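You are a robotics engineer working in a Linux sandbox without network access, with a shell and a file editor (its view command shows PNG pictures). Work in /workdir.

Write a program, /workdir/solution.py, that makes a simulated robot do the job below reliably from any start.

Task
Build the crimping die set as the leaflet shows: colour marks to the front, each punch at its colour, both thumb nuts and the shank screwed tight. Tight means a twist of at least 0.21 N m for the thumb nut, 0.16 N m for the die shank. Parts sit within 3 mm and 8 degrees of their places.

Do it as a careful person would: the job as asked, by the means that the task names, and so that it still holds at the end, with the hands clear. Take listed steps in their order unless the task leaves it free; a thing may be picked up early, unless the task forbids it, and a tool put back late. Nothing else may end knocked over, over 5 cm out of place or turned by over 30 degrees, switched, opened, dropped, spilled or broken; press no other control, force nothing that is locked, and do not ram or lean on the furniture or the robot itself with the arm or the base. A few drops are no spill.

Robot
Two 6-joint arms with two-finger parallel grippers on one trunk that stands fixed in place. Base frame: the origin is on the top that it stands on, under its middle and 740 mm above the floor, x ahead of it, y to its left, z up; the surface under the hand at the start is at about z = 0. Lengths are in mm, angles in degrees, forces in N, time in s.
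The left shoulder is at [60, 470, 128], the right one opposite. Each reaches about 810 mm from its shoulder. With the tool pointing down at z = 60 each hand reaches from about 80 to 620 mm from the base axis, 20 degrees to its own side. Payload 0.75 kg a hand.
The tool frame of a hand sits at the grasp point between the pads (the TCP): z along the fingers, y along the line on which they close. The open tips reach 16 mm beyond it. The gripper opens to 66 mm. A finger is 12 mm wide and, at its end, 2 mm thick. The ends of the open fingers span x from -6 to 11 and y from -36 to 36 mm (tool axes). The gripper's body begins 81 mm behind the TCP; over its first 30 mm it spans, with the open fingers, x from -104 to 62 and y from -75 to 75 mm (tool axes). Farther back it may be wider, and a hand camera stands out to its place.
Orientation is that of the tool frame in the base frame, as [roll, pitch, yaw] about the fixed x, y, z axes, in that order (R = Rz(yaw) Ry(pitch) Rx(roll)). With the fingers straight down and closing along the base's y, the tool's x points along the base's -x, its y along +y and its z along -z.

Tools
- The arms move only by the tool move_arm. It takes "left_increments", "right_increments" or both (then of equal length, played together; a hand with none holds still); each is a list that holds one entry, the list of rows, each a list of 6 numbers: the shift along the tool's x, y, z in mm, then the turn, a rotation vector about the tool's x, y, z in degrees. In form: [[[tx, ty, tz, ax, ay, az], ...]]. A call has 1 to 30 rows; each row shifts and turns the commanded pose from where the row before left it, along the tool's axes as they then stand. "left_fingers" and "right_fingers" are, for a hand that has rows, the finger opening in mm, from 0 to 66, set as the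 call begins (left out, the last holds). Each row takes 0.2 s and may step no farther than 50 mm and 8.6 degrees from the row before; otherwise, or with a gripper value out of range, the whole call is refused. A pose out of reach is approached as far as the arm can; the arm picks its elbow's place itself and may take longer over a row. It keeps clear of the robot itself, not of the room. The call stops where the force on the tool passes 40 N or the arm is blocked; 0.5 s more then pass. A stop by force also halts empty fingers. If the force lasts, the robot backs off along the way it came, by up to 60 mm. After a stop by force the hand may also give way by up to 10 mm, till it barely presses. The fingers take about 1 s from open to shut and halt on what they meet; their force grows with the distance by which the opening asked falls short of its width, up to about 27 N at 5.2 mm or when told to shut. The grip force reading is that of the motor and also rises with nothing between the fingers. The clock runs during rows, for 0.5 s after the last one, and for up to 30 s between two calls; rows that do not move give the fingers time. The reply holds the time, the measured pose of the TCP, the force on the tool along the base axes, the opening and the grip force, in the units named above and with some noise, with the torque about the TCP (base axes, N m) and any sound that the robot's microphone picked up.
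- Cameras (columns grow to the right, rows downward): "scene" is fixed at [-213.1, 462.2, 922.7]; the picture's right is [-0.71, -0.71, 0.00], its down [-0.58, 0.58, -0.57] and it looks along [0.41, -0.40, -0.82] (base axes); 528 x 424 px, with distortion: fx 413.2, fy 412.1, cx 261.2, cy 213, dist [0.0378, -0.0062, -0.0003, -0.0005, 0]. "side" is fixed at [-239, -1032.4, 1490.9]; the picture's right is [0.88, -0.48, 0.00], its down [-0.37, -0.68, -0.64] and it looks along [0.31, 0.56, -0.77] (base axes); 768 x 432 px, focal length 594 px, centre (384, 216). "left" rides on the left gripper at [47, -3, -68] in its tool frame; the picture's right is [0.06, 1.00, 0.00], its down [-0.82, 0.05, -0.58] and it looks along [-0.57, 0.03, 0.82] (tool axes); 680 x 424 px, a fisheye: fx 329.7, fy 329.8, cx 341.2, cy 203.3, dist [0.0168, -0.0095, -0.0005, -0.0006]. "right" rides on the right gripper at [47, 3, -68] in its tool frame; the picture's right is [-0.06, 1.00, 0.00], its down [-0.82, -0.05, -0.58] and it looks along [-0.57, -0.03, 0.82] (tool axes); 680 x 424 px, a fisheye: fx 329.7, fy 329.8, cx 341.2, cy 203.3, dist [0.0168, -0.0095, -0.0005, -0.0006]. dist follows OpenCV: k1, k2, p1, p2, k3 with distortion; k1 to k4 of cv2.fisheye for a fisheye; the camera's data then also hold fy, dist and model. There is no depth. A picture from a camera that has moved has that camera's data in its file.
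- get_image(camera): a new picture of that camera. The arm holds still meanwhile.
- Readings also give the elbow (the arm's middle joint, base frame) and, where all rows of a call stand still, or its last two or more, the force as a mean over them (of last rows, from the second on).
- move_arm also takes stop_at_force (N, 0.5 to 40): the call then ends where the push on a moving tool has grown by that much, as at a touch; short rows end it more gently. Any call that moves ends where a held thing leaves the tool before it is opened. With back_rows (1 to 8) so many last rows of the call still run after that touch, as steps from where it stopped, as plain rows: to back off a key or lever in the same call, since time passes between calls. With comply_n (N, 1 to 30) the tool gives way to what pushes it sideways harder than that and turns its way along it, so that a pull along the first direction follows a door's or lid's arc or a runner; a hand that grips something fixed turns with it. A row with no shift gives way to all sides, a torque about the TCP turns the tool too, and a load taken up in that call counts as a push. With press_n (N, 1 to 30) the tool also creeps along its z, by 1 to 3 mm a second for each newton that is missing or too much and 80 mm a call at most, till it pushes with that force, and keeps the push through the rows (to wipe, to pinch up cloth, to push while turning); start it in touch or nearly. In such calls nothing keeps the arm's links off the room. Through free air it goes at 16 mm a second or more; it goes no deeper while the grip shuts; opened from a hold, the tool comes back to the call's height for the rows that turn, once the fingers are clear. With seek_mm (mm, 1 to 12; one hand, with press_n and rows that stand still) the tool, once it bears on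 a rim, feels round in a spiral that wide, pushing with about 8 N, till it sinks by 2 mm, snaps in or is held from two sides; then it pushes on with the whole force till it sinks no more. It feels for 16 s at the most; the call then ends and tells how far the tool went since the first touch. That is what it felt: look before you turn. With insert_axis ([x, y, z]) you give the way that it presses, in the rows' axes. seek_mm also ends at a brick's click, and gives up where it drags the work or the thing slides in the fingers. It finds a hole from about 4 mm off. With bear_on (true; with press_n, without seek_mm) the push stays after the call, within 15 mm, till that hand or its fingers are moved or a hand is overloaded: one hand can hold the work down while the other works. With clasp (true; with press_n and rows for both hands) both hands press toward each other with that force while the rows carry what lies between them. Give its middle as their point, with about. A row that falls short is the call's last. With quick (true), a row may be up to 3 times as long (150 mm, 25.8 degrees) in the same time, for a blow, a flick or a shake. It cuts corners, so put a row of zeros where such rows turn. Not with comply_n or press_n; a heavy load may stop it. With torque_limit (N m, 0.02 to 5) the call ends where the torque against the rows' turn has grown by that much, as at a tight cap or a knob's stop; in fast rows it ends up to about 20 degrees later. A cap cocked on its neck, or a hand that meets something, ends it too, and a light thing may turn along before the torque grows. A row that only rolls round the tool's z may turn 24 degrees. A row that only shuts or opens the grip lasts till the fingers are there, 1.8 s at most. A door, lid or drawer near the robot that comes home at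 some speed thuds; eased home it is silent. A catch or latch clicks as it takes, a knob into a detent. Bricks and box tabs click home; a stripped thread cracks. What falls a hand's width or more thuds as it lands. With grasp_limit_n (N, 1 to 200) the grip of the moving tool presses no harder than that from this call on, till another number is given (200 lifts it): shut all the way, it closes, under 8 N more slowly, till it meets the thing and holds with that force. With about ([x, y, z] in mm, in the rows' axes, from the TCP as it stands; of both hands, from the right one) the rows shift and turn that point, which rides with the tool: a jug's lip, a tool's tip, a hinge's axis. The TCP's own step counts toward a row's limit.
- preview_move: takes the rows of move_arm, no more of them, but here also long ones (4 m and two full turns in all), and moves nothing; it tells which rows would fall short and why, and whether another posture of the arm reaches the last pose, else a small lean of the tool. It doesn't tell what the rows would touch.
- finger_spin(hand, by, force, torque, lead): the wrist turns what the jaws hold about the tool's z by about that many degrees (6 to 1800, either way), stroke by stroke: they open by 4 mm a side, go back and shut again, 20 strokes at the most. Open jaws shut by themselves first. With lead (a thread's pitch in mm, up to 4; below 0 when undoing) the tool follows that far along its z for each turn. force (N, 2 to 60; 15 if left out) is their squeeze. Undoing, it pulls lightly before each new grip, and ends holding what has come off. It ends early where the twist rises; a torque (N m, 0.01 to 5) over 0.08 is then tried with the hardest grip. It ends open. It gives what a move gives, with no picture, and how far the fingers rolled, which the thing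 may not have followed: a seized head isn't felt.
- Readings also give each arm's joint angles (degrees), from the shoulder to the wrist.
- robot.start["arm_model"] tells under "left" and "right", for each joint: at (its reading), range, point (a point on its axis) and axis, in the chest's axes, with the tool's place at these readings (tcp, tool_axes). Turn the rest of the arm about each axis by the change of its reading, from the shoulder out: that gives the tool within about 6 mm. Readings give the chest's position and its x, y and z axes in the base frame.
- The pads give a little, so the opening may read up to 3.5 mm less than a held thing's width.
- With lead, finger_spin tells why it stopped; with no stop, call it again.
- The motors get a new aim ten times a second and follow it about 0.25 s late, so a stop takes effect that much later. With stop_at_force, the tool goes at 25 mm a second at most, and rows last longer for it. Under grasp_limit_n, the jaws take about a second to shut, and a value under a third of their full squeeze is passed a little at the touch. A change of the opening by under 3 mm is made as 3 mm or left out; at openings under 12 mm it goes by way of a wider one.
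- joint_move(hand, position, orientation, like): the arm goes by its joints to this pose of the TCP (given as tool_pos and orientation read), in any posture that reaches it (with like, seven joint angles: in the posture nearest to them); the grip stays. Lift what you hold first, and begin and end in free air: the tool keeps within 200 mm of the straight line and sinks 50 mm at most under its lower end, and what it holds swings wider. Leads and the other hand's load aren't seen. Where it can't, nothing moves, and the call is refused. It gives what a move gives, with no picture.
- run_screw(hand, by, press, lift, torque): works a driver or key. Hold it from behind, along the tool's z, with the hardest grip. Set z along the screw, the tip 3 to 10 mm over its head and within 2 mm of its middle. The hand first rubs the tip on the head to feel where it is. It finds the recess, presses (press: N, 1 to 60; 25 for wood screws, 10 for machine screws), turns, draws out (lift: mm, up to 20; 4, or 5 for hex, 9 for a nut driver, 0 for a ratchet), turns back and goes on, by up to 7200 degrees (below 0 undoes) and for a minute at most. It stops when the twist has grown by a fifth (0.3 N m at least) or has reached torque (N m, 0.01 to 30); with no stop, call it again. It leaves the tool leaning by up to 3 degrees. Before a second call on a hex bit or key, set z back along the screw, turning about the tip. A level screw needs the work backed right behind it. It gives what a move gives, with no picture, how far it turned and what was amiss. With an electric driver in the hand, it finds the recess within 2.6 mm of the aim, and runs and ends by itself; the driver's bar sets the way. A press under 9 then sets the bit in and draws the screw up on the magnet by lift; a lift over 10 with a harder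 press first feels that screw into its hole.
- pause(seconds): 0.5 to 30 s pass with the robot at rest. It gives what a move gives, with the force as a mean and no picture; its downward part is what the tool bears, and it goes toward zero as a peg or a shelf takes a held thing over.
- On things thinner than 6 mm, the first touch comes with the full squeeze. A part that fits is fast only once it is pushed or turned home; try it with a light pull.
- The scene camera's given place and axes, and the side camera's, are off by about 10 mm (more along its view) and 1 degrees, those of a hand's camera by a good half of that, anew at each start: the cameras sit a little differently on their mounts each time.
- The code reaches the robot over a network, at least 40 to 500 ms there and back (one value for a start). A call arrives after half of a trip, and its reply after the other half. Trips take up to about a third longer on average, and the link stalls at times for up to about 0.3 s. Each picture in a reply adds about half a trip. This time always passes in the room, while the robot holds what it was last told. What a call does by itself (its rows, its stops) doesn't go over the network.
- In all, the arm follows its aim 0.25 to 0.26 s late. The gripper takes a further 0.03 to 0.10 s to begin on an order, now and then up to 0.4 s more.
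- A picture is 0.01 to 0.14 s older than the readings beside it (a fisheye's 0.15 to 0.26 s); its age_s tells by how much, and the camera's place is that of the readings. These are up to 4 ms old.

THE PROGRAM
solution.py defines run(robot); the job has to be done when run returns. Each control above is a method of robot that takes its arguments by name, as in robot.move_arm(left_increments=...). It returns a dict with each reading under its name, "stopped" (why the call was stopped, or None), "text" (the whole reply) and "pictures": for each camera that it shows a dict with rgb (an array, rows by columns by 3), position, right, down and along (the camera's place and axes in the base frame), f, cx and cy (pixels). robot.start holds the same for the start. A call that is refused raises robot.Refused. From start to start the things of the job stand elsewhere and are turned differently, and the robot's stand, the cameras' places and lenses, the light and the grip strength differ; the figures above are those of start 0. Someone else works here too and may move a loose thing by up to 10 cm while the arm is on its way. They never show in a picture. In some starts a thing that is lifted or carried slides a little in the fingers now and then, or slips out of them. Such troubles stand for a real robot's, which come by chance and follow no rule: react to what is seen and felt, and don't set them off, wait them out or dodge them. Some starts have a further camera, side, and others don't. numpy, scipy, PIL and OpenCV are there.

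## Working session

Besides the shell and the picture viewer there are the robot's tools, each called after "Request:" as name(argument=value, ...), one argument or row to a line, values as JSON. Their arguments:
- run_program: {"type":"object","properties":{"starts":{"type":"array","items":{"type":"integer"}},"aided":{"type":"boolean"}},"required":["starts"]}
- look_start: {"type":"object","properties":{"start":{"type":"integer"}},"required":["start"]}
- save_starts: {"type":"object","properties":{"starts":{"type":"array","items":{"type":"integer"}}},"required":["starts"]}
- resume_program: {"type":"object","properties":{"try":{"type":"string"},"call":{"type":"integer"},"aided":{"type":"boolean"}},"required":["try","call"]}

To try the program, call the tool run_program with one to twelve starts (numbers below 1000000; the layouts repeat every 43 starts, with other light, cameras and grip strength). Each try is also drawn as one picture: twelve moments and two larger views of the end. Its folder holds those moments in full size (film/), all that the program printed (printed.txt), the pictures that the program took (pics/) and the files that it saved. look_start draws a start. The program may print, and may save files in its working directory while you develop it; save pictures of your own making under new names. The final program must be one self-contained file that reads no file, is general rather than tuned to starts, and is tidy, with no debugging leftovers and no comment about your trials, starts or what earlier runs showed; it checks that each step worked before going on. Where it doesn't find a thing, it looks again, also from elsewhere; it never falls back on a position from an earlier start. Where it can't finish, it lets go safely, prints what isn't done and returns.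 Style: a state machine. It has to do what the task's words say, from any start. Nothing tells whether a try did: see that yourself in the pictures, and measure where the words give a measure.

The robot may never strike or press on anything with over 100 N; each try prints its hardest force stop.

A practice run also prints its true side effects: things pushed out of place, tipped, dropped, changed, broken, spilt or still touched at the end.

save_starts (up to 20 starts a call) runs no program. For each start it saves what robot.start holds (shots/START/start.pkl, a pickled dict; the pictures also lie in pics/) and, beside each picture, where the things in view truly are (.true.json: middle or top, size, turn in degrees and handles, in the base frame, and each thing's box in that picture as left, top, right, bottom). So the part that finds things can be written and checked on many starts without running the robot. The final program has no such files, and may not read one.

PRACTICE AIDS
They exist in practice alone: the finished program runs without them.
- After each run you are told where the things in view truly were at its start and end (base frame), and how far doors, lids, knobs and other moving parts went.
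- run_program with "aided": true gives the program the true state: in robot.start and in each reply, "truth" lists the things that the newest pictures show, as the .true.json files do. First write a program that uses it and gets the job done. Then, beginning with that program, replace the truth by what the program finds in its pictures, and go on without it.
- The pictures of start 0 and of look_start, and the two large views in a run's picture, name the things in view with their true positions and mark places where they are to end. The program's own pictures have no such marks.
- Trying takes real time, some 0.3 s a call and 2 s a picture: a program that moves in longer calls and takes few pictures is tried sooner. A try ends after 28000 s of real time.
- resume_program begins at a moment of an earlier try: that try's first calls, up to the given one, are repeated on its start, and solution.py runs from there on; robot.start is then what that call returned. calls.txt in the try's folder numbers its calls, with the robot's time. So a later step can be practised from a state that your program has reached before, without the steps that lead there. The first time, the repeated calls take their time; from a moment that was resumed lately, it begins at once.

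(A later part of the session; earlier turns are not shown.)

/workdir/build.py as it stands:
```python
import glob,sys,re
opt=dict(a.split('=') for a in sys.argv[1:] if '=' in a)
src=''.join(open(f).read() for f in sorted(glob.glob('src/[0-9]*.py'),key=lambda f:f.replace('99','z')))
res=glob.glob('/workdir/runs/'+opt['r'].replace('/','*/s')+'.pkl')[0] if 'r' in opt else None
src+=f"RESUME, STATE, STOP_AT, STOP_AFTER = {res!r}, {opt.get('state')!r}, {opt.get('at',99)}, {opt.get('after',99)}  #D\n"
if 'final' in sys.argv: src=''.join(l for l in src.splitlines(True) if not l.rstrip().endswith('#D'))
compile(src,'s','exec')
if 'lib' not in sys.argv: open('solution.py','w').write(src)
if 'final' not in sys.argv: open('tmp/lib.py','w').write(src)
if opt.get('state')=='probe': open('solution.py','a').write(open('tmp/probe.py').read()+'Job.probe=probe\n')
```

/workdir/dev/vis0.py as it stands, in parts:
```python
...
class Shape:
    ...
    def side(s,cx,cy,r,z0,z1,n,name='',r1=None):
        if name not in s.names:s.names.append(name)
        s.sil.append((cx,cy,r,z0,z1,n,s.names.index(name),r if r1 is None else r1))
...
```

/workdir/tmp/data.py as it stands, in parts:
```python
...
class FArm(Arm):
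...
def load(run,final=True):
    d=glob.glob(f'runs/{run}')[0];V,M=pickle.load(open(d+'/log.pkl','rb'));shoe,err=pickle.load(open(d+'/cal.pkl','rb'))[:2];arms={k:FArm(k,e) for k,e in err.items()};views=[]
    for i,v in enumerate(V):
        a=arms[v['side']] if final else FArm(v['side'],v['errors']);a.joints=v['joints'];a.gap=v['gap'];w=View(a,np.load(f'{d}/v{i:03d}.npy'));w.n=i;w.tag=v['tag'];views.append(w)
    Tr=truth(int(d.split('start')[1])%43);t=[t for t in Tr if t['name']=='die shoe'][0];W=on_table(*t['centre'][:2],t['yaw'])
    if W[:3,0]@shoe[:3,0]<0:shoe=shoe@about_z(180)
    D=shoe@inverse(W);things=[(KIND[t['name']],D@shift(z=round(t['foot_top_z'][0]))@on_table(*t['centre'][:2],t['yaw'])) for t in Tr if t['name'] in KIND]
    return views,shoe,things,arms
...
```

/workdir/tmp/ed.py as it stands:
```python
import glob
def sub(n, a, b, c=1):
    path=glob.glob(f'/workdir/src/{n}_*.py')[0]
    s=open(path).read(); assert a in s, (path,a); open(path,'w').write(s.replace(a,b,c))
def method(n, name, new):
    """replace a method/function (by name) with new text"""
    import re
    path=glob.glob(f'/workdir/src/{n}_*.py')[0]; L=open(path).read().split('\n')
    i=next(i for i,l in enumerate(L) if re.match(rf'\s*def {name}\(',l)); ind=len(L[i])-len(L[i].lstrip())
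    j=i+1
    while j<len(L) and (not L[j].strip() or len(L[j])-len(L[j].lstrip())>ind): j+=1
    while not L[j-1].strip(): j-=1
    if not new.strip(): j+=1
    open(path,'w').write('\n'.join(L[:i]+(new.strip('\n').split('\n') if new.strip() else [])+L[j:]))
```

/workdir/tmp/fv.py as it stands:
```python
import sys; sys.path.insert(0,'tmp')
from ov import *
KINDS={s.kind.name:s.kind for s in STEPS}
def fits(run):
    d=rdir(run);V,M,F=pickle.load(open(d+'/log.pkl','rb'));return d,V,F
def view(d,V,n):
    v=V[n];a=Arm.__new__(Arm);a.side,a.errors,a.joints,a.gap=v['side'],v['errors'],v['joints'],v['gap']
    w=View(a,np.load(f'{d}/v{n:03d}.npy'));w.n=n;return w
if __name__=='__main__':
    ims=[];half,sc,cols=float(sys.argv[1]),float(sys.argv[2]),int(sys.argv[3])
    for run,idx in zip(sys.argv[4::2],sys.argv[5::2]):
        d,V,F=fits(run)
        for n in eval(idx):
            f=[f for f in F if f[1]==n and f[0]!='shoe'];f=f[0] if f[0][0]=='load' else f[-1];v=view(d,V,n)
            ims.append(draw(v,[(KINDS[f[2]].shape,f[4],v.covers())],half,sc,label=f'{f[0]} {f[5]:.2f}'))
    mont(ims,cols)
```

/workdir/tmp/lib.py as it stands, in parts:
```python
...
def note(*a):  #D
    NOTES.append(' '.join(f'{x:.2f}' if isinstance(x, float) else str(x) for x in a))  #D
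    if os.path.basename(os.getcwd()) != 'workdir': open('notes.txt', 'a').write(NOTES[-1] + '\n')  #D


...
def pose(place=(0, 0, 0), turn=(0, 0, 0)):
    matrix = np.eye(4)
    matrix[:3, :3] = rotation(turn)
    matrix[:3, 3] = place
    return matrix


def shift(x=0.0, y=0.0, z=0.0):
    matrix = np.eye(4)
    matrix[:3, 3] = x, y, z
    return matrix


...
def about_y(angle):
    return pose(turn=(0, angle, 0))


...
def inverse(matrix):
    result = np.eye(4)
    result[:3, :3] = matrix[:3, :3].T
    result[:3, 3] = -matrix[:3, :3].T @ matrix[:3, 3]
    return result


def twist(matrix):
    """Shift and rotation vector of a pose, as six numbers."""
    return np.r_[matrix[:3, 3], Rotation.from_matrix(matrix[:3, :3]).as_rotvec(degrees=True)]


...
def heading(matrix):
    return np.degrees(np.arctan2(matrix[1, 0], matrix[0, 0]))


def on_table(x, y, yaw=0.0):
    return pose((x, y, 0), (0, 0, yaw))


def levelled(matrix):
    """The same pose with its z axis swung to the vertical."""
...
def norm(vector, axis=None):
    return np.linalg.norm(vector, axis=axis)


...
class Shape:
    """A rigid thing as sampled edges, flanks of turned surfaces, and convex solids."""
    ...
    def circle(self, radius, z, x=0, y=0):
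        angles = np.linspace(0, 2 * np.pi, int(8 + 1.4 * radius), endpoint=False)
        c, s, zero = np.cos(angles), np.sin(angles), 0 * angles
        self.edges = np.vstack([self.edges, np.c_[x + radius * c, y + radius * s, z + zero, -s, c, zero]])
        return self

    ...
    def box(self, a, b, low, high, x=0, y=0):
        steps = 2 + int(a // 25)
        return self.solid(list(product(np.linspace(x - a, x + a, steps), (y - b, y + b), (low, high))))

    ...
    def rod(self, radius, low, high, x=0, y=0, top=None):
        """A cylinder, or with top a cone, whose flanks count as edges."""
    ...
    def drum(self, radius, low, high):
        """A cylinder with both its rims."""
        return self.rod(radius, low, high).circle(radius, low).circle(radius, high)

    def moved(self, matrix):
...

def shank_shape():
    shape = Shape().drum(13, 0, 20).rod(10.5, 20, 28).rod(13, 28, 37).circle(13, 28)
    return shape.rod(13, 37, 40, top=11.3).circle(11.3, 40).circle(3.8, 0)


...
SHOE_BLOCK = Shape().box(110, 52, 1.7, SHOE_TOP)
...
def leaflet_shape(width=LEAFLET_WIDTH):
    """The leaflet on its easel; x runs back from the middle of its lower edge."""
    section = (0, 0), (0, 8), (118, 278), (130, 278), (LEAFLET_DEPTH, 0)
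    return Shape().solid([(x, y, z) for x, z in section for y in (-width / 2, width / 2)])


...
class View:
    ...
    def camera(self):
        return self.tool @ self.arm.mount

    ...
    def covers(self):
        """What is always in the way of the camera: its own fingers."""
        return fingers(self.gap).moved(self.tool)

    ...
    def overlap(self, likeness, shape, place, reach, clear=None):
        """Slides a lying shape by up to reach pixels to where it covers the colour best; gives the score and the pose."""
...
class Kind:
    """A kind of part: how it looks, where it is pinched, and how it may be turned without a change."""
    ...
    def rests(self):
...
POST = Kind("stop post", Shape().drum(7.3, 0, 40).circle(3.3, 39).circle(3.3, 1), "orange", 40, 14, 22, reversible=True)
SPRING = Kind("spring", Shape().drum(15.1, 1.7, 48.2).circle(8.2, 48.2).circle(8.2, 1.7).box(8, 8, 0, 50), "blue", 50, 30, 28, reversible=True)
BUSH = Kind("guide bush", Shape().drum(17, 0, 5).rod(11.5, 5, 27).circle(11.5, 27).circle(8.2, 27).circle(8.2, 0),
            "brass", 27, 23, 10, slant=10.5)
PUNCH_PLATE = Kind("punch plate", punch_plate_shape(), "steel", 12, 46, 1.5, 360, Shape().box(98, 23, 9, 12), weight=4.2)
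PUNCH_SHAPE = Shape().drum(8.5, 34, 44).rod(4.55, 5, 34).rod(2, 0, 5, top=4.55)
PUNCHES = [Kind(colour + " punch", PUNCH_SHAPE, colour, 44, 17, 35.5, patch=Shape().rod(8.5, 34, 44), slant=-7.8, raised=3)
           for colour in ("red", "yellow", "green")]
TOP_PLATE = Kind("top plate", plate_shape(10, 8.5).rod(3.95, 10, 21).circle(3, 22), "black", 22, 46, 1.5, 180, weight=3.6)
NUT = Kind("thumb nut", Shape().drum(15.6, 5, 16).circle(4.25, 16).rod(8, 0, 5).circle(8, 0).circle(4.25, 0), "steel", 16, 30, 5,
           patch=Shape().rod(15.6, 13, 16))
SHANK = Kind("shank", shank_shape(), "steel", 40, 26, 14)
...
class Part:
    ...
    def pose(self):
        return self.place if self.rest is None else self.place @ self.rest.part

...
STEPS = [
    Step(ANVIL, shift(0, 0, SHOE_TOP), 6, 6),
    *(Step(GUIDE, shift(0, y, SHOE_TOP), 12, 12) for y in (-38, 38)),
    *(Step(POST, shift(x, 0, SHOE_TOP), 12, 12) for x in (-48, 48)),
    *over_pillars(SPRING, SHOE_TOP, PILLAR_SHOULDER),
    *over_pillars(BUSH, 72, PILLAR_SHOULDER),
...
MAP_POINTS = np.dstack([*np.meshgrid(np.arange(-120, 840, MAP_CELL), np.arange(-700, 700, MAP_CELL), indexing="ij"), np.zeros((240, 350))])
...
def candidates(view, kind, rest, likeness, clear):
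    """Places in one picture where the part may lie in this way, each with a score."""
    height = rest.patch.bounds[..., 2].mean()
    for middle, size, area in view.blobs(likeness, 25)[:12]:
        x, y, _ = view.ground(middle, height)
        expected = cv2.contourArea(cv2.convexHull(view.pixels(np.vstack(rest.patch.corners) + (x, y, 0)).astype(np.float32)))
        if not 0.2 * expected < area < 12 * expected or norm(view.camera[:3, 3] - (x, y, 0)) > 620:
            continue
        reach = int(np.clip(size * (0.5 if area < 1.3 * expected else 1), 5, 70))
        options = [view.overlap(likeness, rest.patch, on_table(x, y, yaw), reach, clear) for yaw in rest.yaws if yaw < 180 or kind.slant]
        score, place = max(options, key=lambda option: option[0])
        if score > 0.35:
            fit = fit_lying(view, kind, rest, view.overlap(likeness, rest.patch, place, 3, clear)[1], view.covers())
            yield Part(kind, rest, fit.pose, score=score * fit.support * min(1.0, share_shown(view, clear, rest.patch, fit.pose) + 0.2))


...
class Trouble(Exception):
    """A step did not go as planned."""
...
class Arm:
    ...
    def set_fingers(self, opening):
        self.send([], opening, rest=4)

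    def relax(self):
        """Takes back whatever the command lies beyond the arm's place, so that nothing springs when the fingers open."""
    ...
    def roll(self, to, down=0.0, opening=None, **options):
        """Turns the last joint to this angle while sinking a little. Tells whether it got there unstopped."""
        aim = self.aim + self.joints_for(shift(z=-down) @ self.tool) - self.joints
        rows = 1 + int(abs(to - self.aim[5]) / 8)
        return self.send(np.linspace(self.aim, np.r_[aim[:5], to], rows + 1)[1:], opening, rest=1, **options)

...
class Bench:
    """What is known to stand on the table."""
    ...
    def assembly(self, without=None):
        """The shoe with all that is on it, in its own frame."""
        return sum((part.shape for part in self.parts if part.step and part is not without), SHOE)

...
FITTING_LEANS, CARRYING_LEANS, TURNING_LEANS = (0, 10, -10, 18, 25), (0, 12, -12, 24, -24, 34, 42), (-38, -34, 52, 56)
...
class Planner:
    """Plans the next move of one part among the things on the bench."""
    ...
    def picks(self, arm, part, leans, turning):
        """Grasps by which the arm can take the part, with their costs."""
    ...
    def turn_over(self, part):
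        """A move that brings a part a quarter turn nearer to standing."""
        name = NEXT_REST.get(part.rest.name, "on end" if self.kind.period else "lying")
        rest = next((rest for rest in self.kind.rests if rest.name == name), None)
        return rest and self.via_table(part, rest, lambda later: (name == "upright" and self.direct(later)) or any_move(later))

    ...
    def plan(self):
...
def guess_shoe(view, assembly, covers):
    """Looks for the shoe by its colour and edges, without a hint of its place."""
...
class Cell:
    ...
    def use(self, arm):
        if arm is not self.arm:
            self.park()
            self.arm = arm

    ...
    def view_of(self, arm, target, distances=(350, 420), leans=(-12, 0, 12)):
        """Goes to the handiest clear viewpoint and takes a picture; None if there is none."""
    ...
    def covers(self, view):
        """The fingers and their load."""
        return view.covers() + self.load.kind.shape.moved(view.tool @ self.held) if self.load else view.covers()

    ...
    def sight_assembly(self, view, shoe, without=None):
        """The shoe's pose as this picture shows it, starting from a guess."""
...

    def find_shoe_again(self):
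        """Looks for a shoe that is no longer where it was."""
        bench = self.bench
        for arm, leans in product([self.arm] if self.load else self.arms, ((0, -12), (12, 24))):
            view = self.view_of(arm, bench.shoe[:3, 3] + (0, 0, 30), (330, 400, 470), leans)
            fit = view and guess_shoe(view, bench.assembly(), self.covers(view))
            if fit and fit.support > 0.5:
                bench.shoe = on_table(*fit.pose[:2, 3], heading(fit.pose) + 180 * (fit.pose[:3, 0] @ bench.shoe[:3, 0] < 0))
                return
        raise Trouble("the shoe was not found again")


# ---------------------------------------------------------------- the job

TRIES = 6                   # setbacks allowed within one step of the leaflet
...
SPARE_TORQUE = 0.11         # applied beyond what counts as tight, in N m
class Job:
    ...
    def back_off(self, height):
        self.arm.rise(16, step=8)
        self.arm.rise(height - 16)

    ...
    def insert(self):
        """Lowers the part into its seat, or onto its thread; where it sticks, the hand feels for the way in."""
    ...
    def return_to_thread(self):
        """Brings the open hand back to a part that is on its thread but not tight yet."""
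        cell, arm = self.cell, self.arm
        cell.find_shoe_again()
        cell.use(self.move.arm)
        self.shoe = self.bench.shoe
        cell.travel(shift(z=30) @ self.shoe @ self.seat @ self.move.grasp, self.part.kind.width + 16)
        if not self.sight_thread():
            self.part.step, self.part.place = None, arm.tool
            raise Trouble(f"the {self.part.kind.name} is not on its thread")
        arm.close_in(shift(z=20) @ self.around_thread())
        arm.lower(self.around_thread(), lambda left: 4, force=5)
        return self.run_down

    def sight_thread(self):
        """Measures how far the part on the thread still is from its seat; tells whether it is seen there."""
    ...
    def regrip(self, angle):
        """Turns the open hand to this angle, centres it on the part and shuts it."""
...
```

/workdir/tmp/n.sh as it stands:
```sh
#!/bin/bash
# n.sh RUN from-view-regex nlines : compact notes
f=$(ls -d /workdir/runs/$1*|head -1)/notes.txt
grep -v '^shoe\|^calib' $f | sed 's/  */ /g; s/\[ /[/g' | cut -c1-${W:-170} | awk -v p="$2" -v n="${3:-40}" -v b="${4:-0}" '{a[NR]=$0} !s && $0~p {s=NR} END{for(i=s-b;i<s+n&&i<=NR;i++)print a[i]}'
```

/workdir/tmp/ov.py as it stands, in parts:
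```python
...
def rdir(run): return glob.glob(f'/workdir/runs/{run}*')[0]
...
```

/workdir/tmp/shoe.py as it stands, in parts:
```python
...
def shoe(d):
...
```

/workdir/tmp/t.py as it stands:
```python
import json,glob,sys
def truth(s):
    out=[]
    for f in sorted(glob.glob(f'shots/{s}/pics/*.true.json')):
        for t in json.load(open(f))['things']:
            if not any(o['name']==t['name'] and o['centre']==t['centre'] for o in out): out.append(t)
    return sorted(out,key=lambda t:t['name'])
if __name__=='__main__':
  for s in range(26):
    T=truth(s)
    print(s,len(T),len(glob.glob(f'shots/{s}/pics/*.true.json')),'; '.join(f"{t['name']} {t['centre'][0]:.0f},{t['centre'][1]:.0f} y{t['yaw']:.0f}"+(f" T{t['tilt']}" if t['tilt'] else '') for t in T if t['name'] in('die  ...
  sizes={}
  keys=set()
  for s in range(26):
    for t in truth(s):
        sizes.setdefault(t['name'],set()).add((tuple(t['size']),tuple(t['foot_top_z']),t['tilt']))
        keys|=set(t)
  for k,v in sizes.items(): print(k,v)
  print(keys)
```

View /workdir/tmp/a.png

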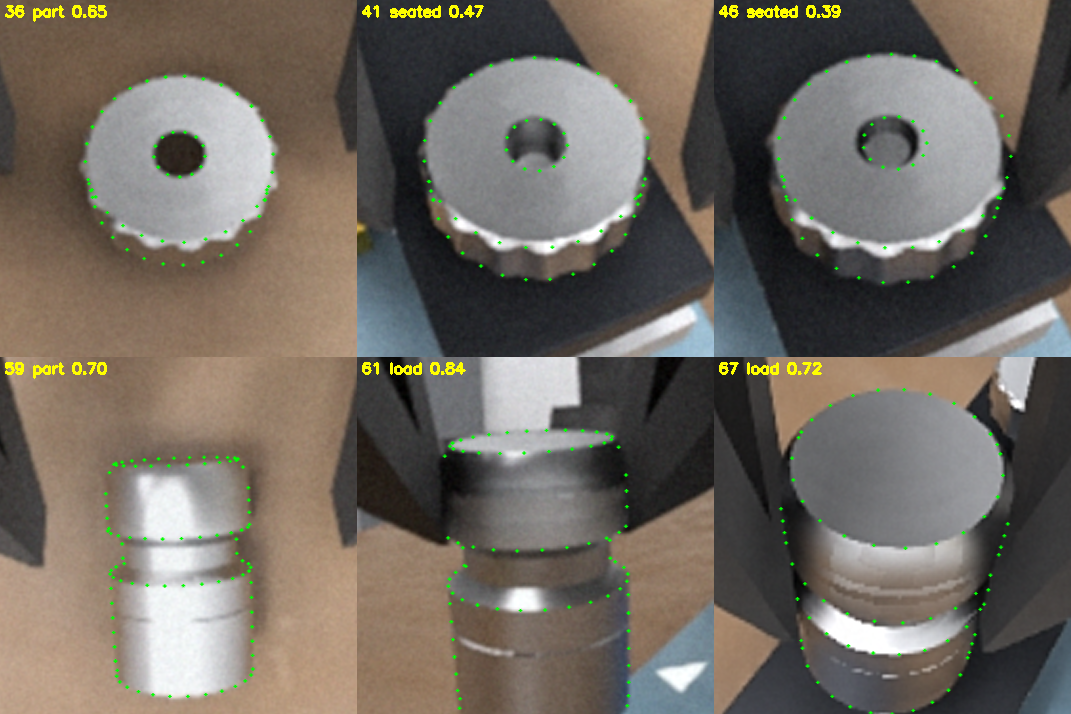

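```bash
cd /workdir && cat > tmp/opt.py <<'E'
import sys; sys.path.insert(0,'tmp')
from fv import *
np.set_printoptions(precision=2)
def samples(name,runs):
    out=[]
    for run in runs:
        d,V,F=fits(run)
        for f in F:
            if f[0]!='shoe' and name in f[2] and 'plate' not in f[2] and f[5]>0.35 and f[1]<len(V) and f[4][2,2]>0.98:
                v=view(d,V,f[1]);out.append((f[0],v,f[4],f[3],v.covers()))
    return out
def ev(shape,S):
    r=[]
    for tag,v,P,ex,cov in S:
        if tag=='part':P=levelled(P)
        fit=v.fit(shape,P,cov,(2,2,3,.6,.6,1) if tag!='load' else (2,2,3,2,2,1),(2,1.5,1.2,1.2))
        r.append((fit.support,fit.pose[2,3] if tag=='part' else np.nan,norm(v.camera[:3,3]-P[:3,3])))
    r=np.array(r);near=r[:,2]<125
    return r[:,0].mean(),np.nanmean(r[near,1]) if near.any() else np.nan,np.nanmean(r[~near,1])
def tune(name,runs,make,x,steps):
    S=samples(name,runs)[:26];x=np.array(x,float);best=ev(make(*x),S);print(name,len(S),x,np.array(best))
    for it in range(2):
        for i,s in enumerate(steps):
            for sg in (1,-1):
                while s:
                    y=x.copy();y[i]+=sg*s;e=ev(make(*y),S)
                    if e[0]>best[0]+0.003:x,best=y,e
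                    else:break
    print('  ->',x,np.array(best),flush=True)
import warnings;warnings.simplefilter('ignore')
A=['018_start9','018_start2','016','015'];A=[a for a in A if os.path.exists(rdir(a)+'/log.pkl') and len(pickle.load(open(rdir(a)+'/log.pkl','rb')))==3]
tune('nut',['031','025','029'],lambda a,b,c,d,e:Shape().rod(c,d,15).circle(e,d).circle(a,16).circle(b,16).box(9,9,15,16),[15,4.1,15.6,5,15.6],[.15,.1,.2,.5,.3])
tune('spring',A,lambda a,b,c,d:Shape().rod(a,1.7,48).circle(c,d).circle(c,50-d).circle(b,d).box(8,8,0,50),[15.1,8.2,15.1,48.2],[.15,.3,.3,.5])
tune('bush',A,lambda a,b,c,d:Shape().drum(a,0,d).rod(b,d,27).circle(b,27).circle(c,27),[17,11.5,8.2,5],[.15,.1,.1,.4])
tune('post',A,lambda a,b,c:Shape().drum(a,0,40).circle(b,c),[7.3,3.3,39],[.1,.1,.5])
tune('punch',['031','025','024'],lambda a,b,c:Shape().drum(a,c,44).rod(b,5,c),[8.5,4.55,34],[.1,.1,.5])
E
python tmp/opt.py
```

```text
nut 26 [15.   4.1 15.6  5.  15.6] [0.69 3.23 2.59]
  -> [15.   4.1 15.6  5.  14.7] [0.78 3.25 3.01]
spring 12 [15.1  8.2 15.1 48.2] [0.67  nan 3.25]
  -> [15.1  7.6 15.1 48.2] [0.7   nan 3.26]
bush 11 [17.  11.5  8.2  5. ] [ 0.69 -1.47  0.8 ]
  -> [16.55 11.6   8.2   5.4 ] [ 0.75 -1.02  1.11]
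post 12 [ 7.3  3.3 39. ] [0.84  nan 0.72]
  -> [ 7.3  3.3 39. ] [0.84  nan 0.72]
punch 26 [ 8.5   4.55 34.  ] [0.74  nan 2.99]
  -> [ 8.6   4.75 34.  ] [0.76  nan 1.99]
```

```bash
cd /workdir && cat > tmp/e.py <<'E'
import sys; sys.path.insert(0,'tmp')
from ed import *
sub(4,'''NUT = Kind("thumb nut", Shape().drum(15.6, 5, 16).circle(4.25, 16).rod(8, 0, 5).circle(8, 0).circle(4.25, 0), "steel", 16, 30, 5,
           patch=Shape().rod(15.6, 13, 16))''','''NUT = Kind("thumb nut", nut_shape(), "steel", 16, 30, 5, patch=Shape().rod(15.6, 13, 16))''')
sub(2,'''def shank_shape():''','''def nut_shape():
    shape = Shape().rod(16, 5, 15).circle(15.1, 5).circle(15.4, 16).circle(4.2, 16).box(10, 10, 15, 16)
    return shape.rod(8, 0, 5).circle(8, 0).circle(4.2, 0)


def shank_shape():''')
sub(4,"Shape().drum(15.1, 1.7, 48.2).circle(8.2, 48.2).circle(8.2, 1.7)","Shape().drum(15.4, 1.7, 48.2).circle(7.8, 48.2).circle(7.8, 1.7)")
sub(4,"Shape().drum(17, 0, 5).rod(11.5, 5, 27).circle(11.5, 27)","Shape().drum(16.6, 0, 5.2).rod(11.6, 5.2, 27).circle(11.6, 27)")
sub(4,"rod(4.55, 5, 34).rod(2, 0, 5, top=4.55)","rod(4.7, 5, 34).rod(2, 0, 5, top=4.7)")
sub(4,"slant=-7.8, raised=3)","slant=-7.8, raised=4)")
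method(9,'tighten','''
    def twist_up(self):
        """Turns on in small steps, never back, until the twist is safely over what is asked or the fingers slip."""
        arm, gap, twists = self.arm, self.arm.gap, [0.0]
        while max(twists) - 0.15 < twists[-1] < self.step.torque + SPARE_TORQUE and arm.gap > gap - 1.2 and len(twists) < 22:
            arm.roll(arm.aim[5] + 3.5)
            twists.append(arm.torque[2] - self.idle_torque)
        note("  tighten", self.idle_torque, np.array(twists) * 10, gap, arm.gap, arm.force)  #D
        arm.set_fingers(arm.gap + 14)
        arm.relax()
        return max(twists)

    def tighten(self):
        step = self.step
        for angle in (0, 11, -17, 28):
            self.arm.roll(angle)
            if not self.sight_thread():
                raise Trouble(f"the {step.kind.name} is not seen on its thread")
            self.regrip(angle)
            reached = self.twist_up()
            if reached < 0.08:
                return self.run_down
            if self.part.place[2, 3] > self.seat[2, 3] + 3.5:
                raise Trouble(f"the {step.kind.name} jams before its seat")
            if reached > step.torque + 0.75 * SPARE_TORQUE:
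                self.tight.add(step)
                self.part.place = self.seat
                self.back_off(45)
                return self.verify
        raise Trouble(f"the fingers slip on the {step.kind.name}")
''')
method(8,'find_shoe_again','''
    def find_shoe_again(self):
        """Looks for the shoe from farther off, where it was and anywhere else in the picture."""
        bench = self.bench
        for arm, leans in product([self.arm] if self.load else self.arms, ((0, -12), (12, 24))):
            view = self.view_of(arm, bench.shoe[:3, 3] + (0, 0, 30), (330, 400, 470), leans)
            if view and self.sight_assembly(view, bench.shoe) is not None:
                return
            fit = view and guess_shoe(view, bench.assembly(), self.covers(view))
            if fit and fit.support > 0.5:
                bench.shoe = on_table(*fit.pose[:2, 3], heading(fit.pose) + 180 * (fit.pose[:3, 0] @ bench.shoe[:3, 0] < 0))
                return
        raise Trouble("the shoe was not found again")
''')
sub(8,"        if score > 0.35:\n            place = view.overlap(likeness, SHOE_BLOCK, place, 10)[1]","        if score > 0.2:\n            place = view.overlap(likeness, SHOE_BLOCK, place, 10)[1]")
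sub(9,'''        cell.find_shoe_again()
        cell.use(self.move.arm)
''','''        if self.setbacks > 1:
            cell.find_shoe_again()
        cell.use(self.move.arm)
''')
E
python tmp/e.py; python build.py after=3 r=031_start9/840
```

```text
(no output)
```

Request:
resume_program(
  try="031_start9",
  call=840,
)

```text
start 9: the program ran to its end; ended at 1723 s after 415 calls; force stops 0; side effects: none; picture: runs/032_start9/film.png
truly, at the start (base frame, mm): die shoe middle [307.0, 43.0, 63.0], turned -96.0 degrees; anvil middle [262.0, 226.0, 12.0], turned -8.0 degrees; strip guide middle [429.0, 9.0, 10.0], turned -105.0 degrees; stop post middle [331.0, 270.0, 20.0], turned 6.0 degrees; die spring middle [142.0, 215.0, 25.0], turned 68.0 degrees; guide bush middle [543.0, 449.0, 14.0], turned 60.0 degrees; strip guide middle [184.0, -80.0, 10.0], turned -41.0 degrees; stop post middle [176.0, 359.0, 20.0], turned 138.0 degrees; die spring middle [455.0, 314.0, 25.0], turned 158.0 degrees; guide bush middle [285.0, 308.0, 14.0], turned -175.0 degrees; punch plate middle [441.0, 158.0, 6.0], turned 82.0 degrees; wire punch middle [191.0, -319.0, 26.0], turned -82.0 degrees; sleeve punch middle [179.0, -236.0, 26.0], turned -82.0 degrees; trim punch middle [185.0, -277.0, 26.0], turned -82.0 degrees; top plate middle [482.0, -168.0, 11.0], turned 106.0 degrees; thumb nut middle [268.0, -195.0, 8.0], turned -121.0 degrees
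truly, at the end (base frame, mm): die shoe middle [307.0, 43.0, 63.0], turned -96.0 degrees; anvil middle [308.0, 42.0, 34.0], turned -96.0 degrees; strip guide middle [270.0, 47.0, 32.0], turned -96.0 degrees; stop post middle [302.0, -5.0, 42.0], turned -50.0 degrees; die spring middle [315.0, 119.0, 47.0], turned 40.0 degrees; guide bush middle [300.0, -33.0, 86.0], turned -7.0 degrees; strip guide middle [345.0, 39.0, 32.0], turned -96.0 degrees; stop post middle [312.0, 90.0, 42.0], turned -96.0 degrees; die spring middle [300.0, -33.0, 47.0], turned 115.0 degrees; punch plate middle [308.0, 42.0, 83.0], turned -96.0 degrees; wire punch middle [311.0, 66.0, 77.0], turned -120.0 degrees; sleeve punch middle [308.0, 42.0, 77.0], turned -72.0 degrees; trim punch middle [306.0, 18.0, 77.0], turned -57.0 degrees; top plate middle [307.0, 42.0, 110.0], turned 84.0 degrees; thumb nut middle [315.0, 118.0, 117.0], turned -94.0 degrees; thumb nut middle [299.0, -33.0, 117.0], turned -60.0 degrees
set_down: the right arm was stopped on its way
The die set is built.
```

```bash
cd /workdir && W=200 tmp/n.sh 032 '==' 300 | grep -v '^ shoe\|^ load\|^ part\|^ close\|^==\|^ gap\|^ regrip\|^ lower' | cut -c1-170
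```

```text
 seated 0 thumb nut 0.75 48 [-0.3 0.3 0.7 -0.3 0.2]
 tighten 0.10 [0. 4.] 29.90 29.90 [-0.3 -2.8 1.7]
 seated 1 thumb nut 0.64 39 [0.1 0. 0.6 -1. -0.1]
plan thumb nut upright [265.1 -192.6] right 10.00 upright [150. 0. 0.] [80.2 31.8 84.4 -2.7 62.4 -7.1]
plan thumb nut upright [150. 0.] left 0.00 None [310.8 121.1 109. ] [-53.7 16. 87.3 -1.7 76.1 -2.5]
 left 10.15
 seated 12 thumb nut 0.81 48 [-0.5 -0.8 7.6 -0.1 -0.5]
 stroke True 149.58 0.12 29.40 [0.3 0.7 0.3]
 seated 13 thumb nut 0.71 48 [-0. -0.9 6.7 -0.5 -0.9]
 stroke True 149.51 0.05 29.40 [0.5 0.3 10. ]
 seated 14 thumb nut 0.73 48 [-0.3 -0.8 5.5 -0.4 -1.1]
 stroke True 149.55 0.13 29.40 [-0.2 2.4 6. ]
 seated 15 thumb nut 0.69 48 [-0.7 -0.8 4.2 -0.9 -0.6]
 stroke True 149.83 0.07 29.40 [-0.7 0.6 8.3]
 seated 16 thumb nut 0.73 48 [-0.8 -0.7 3.1 -0.6 -1.1]
 stroke True 149.64 0.09 29.40 [-0.3 -1. 6. ]
 seated 17 thumb nut 0.62 48 [-0.6 -0.6 2. -0.5 -0.8]
 stroke True 149.28 0.06 29.40 [-2.7 5.1 4.9]
 seated 18 thumb nut 0.65 48 [-0.4 -0.6 1.1 -0.6 -0.7]
STOPPED left move_arm stopped in row 7 (left hand): the torque grew by the amount asked; the commanded pose is now the measured one []
 stroke False 130.82 -0.25 29.70 [1.3 1.2 0. ]
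 seated 19 thumb nut 0.78 41 [-0.5 -0.5 -0.1 -0.6 -0.8]
 tighten 0.08 [0. 0.7 1. 3.1 4.8] 30.10 29.40 [-1.4 -1. 6.4]
 seated 20 thumb nut 0.78 41 [-0.6 -0.3 -0.2 0.3 -0.6]
plan shank lying [382.2 -360.5] right 40.49 upright [260. -110. 0.] [38.6 19.4 119.8 64.8 55.6 -126.1]
plan shank upright [260. -110.] right 10.29 upright [150. 0. 0.] [79.1 24.1 97. 0.5 45.7 -10.2]
STOPPED right move_arm stopped in row 12 (right hand): the held thing left the tool; the commanded pose is now the measured one []
TROUBLE the right arm was stopped on its way
LOST shank [150.3 0.4 80.5] [61.5 -147. 80.5]
found shank lying 0.60 [157.3 -47.5 -0.4] -117.39
plan shank lying [157.3 -47.5] right 43.09 upright [260. -110. 0.] [37.2 21. 120.3 68.6 58.4 -130.6]
plan shank upright [260. -110.] right 10.29 upright [150. 0. 0.] [79.1 24.1 97. 0.5 45.7 -10.2]
plan shank upright [150. 0.] left 0.00 None [302.9 46.3 109. ] [-59.6 27.5 67.6 -1.7 84.3 6.9]
 seated 40 top plate 1.00 49 [-0.1 -0.1 0.1 -0.3 -0.2]
 seated 41 top plate 1.00 43 [-0. -0.1 0. -0.1 -0.2]
 left 6.21
 seated 43 shank 0.65 82 [0.1 -0.3 5.9 0.7 -0.3]
 stroke True 149.37 0.04 25.10 [-0.4 -2.2 -0.6]
 seated 44 shank 0.70 82 [-0.2 -0.7 5.8 1.1 -0.2]
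 stroke True 149.58 0.09 25.10 [0.3 -0.7 9.3]
 seated 45 shank 0.66 82 [0.1 -0.5 4.3 1.2 0.3]
 stroke True 149.40 0.11 24.80 [0. -1.3 7.2]
 seated 46 shank 0.71 82 [0. -0.5 3.3 1. 0.3]
 stroke True 149.37 0.06 25.10 [-1. 1.6 8.8]
 seated 47 shank 0.78 82 [0.1 -0.3 1.9 1. -0.4]
STOPPED left move_arm stopped in row 16 (left hand): the torque grew by the amount asked; the commanded pose is now the measured one []
 stroke False -33.39 -0.38 25.10 [1.3 -1.3 2.1]
 seated 48 shank 0.77 82 [-0.6 -0.2 1.7 1.1 -0. ]
 tighten 0.08 [0. 2.7] 25.30 25.30 [-1.1 2.2 1.6]
 seated 49 shank 0.80 82 [-0.1 0.1 1.7 0.9 -0.3]
```

```bash
cd /workdir && cat > tmp/t10.py <<'E'
import sys; sys.path.insert(0,'tmp')
from data import *
lib.note=lambda *a:None
arms=[FArm(h,np.zeros(15)) for h in('right','left')]
for st in [s for s in (STEPS[0],STEPS[1],STEPS[3],STEPS[5],STEPS[7],STEPS[10],STEPS[14],STEPS[16]) if len(sys.argv)<2 or any(a in s.kind.name for a in sys.argv[1:])]:
  for rest in st.kind.rests[1:]:
    out=[]
    for place in (on_table(330,-300,20),on_table(170,150,130),on_table(420,260,-100)):
        b=Bench();b.shoe=on_table(250,-60,-80);b.bare=np.ones(MAP_POINTS.shape[:2]);b.leaflet=leaflet_shape().moved(shift(500))
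        for q,s in zip(b.parts,STEPS[:STEPS.index(st)]):q.step,q.place=s,s.seat
        p=b.parts[STEPS.index(st)];p.rest,p.place=rest,place;o='';t0=time.time()
        for k in range(5):
            m=Planner(arms,b,p,st,[]).plan()
            if m is None:o+='FAIL';break
            o+=f"{m.arm.side[0]}{-np.degrees(np.arcsin((p.pose@m.grasp)[2,0])):.0f}"
            if m.rest is None:break
            o+='>';p.rest=m.rest;P=m.target@inverse(m.rest.part)
            if abs(P[2,2]-1)>.01:P=m.target@about_y(180)@shift(z=-p.kind.height)@inverse(m.rest.part)
            p.place=on_table(*P[:2,3],heading(P))
        out.append(o+f'[{time.time()-t0:.0f}s]')
    print(st.kind.name,rest.name,*out,flush=True)
E
timeout 570 python tmp/t10.py
```

```text
anvil on its side r-34>r-38>r0[0s] l-38>l0>r56>r0[5s] l-38>l0>r56>r0[5s]
anvil on end r-38>r0[0s] l52>l0[0s] l52>l0[0s]
anvil upside down r-34>r-38>r0[1s] l-38>l0>r56>r0[6s] l-38>l0>r56>r0[6s]
strip guide on its side r-34>l12>l52>l0[10s] l-34>l-12>r52>r0[10s] l-34>l-12>r52>r0[10s]
strip guide on end r0>r52>r0[9s] l52>l0[0s] l52>l0[0s]
strip guide upside down r-38>r0>r52>r0[11s] l-38>r56>l0[0s] l-38>r56>l0[0s]
stop post lying r-38>r0[2s] l-38>r10[2s] l-38>r10[2s]
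spring lying r-38>r0[1s] l-38>l0[1s] l-38>l0[1s]
guide bush lying r-12>l56>l0[10s] l0>l56>l0[14s] l56>l0[1s]
guide bush upside down r0>l-0>l-0>l-0>l-0>[17s] l-0>l-0>l-0>l-0>l-0>[9s] l0>l0>l0>l0>l0>[9s]
red punch lying r-34[0s] l-34[0s] l-34[0s]
red punch upside down FAIL[0s] FAIL[0s] FAIL[0s]
thumb nut lying r0>l52>l0[8s] l12>l52>l0[6s] l52>l0[0s]
thumb nut upside down r0>l-0>l-0>l-0>l-0>[25s] l-0>l-0>l-0>l-0>l-0>[16s] l0>l0>l0>l0>l0>[16s]
shank lying r-38>r0[1s] l-38>r0[0s] l-38>r0[0s]
shank upside down r0>r0>r0>r0>r0>[31s] l-0>r56>l-34>r0[15s] l56>l-38>r0[0s]
```

```bash
cd /workdir && cat > tmp/t11.py <<'E'
import sys; sys.path.insert(0,'tmp')
from data import *
arms=[FArm(h,np.zeros(15)) for h in('right','left')]
st=STEPS[14];rest=st.kind.rests[-1]
b=Bench();b.shoe=on_table(250,-60,-80);b.bare=np.ones(MAP_POINTS.shape[:2]);b.leaflet=leaflet_shape().moved(shift(500))
p=b.parts[14];p.rest,p.place=rest,on_table(170,150,130)
for k in range(3):
    pl=Planner(arms,b,p,st,[]);t=pl.turn_over(p);print('turn',t and t.rest.name,[(a.side,round(c,1),l) for a in arms for c,g,l in pl.picks(a,p,TURNING_LEANS,True)])
    m=pl.plan();P=m.target@inverse(m.rest.part);print(m.rest.name,twist(P),m.cost);p.rest=m.rest;p.place=on_table(*P[:2,3],heading(P))
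E
python tmp/t11.py
```

```text
turn None [('right', np.float64(0.9), -38), ('right', np.float64(0.6), -34), ('left', np.float64(0.0), -38), ('left', np.float64(0.0), -34)]
upside down [172.  88.   0.  -0.   0. 105.] 50.97009894873367
turn None [('right', np.float64(0.4), -38), ('right', np.float64(0.4), -34), ('left', np.float64(0.2), -38), ('left', np.float64(0.2), -34)]
upside down [172.  88.   0.  -0.   0. 105.] 50.97588547183194
turn None [('right', np.float64(0.4), -38), ('right', np.float64(0.4), -34), ('left', np.float64(0.2), -38), ('left', np.float64(0.2), -34)]
upside down [172.  88.   0.  -0.   0. 105.] 50.97588547183194
```

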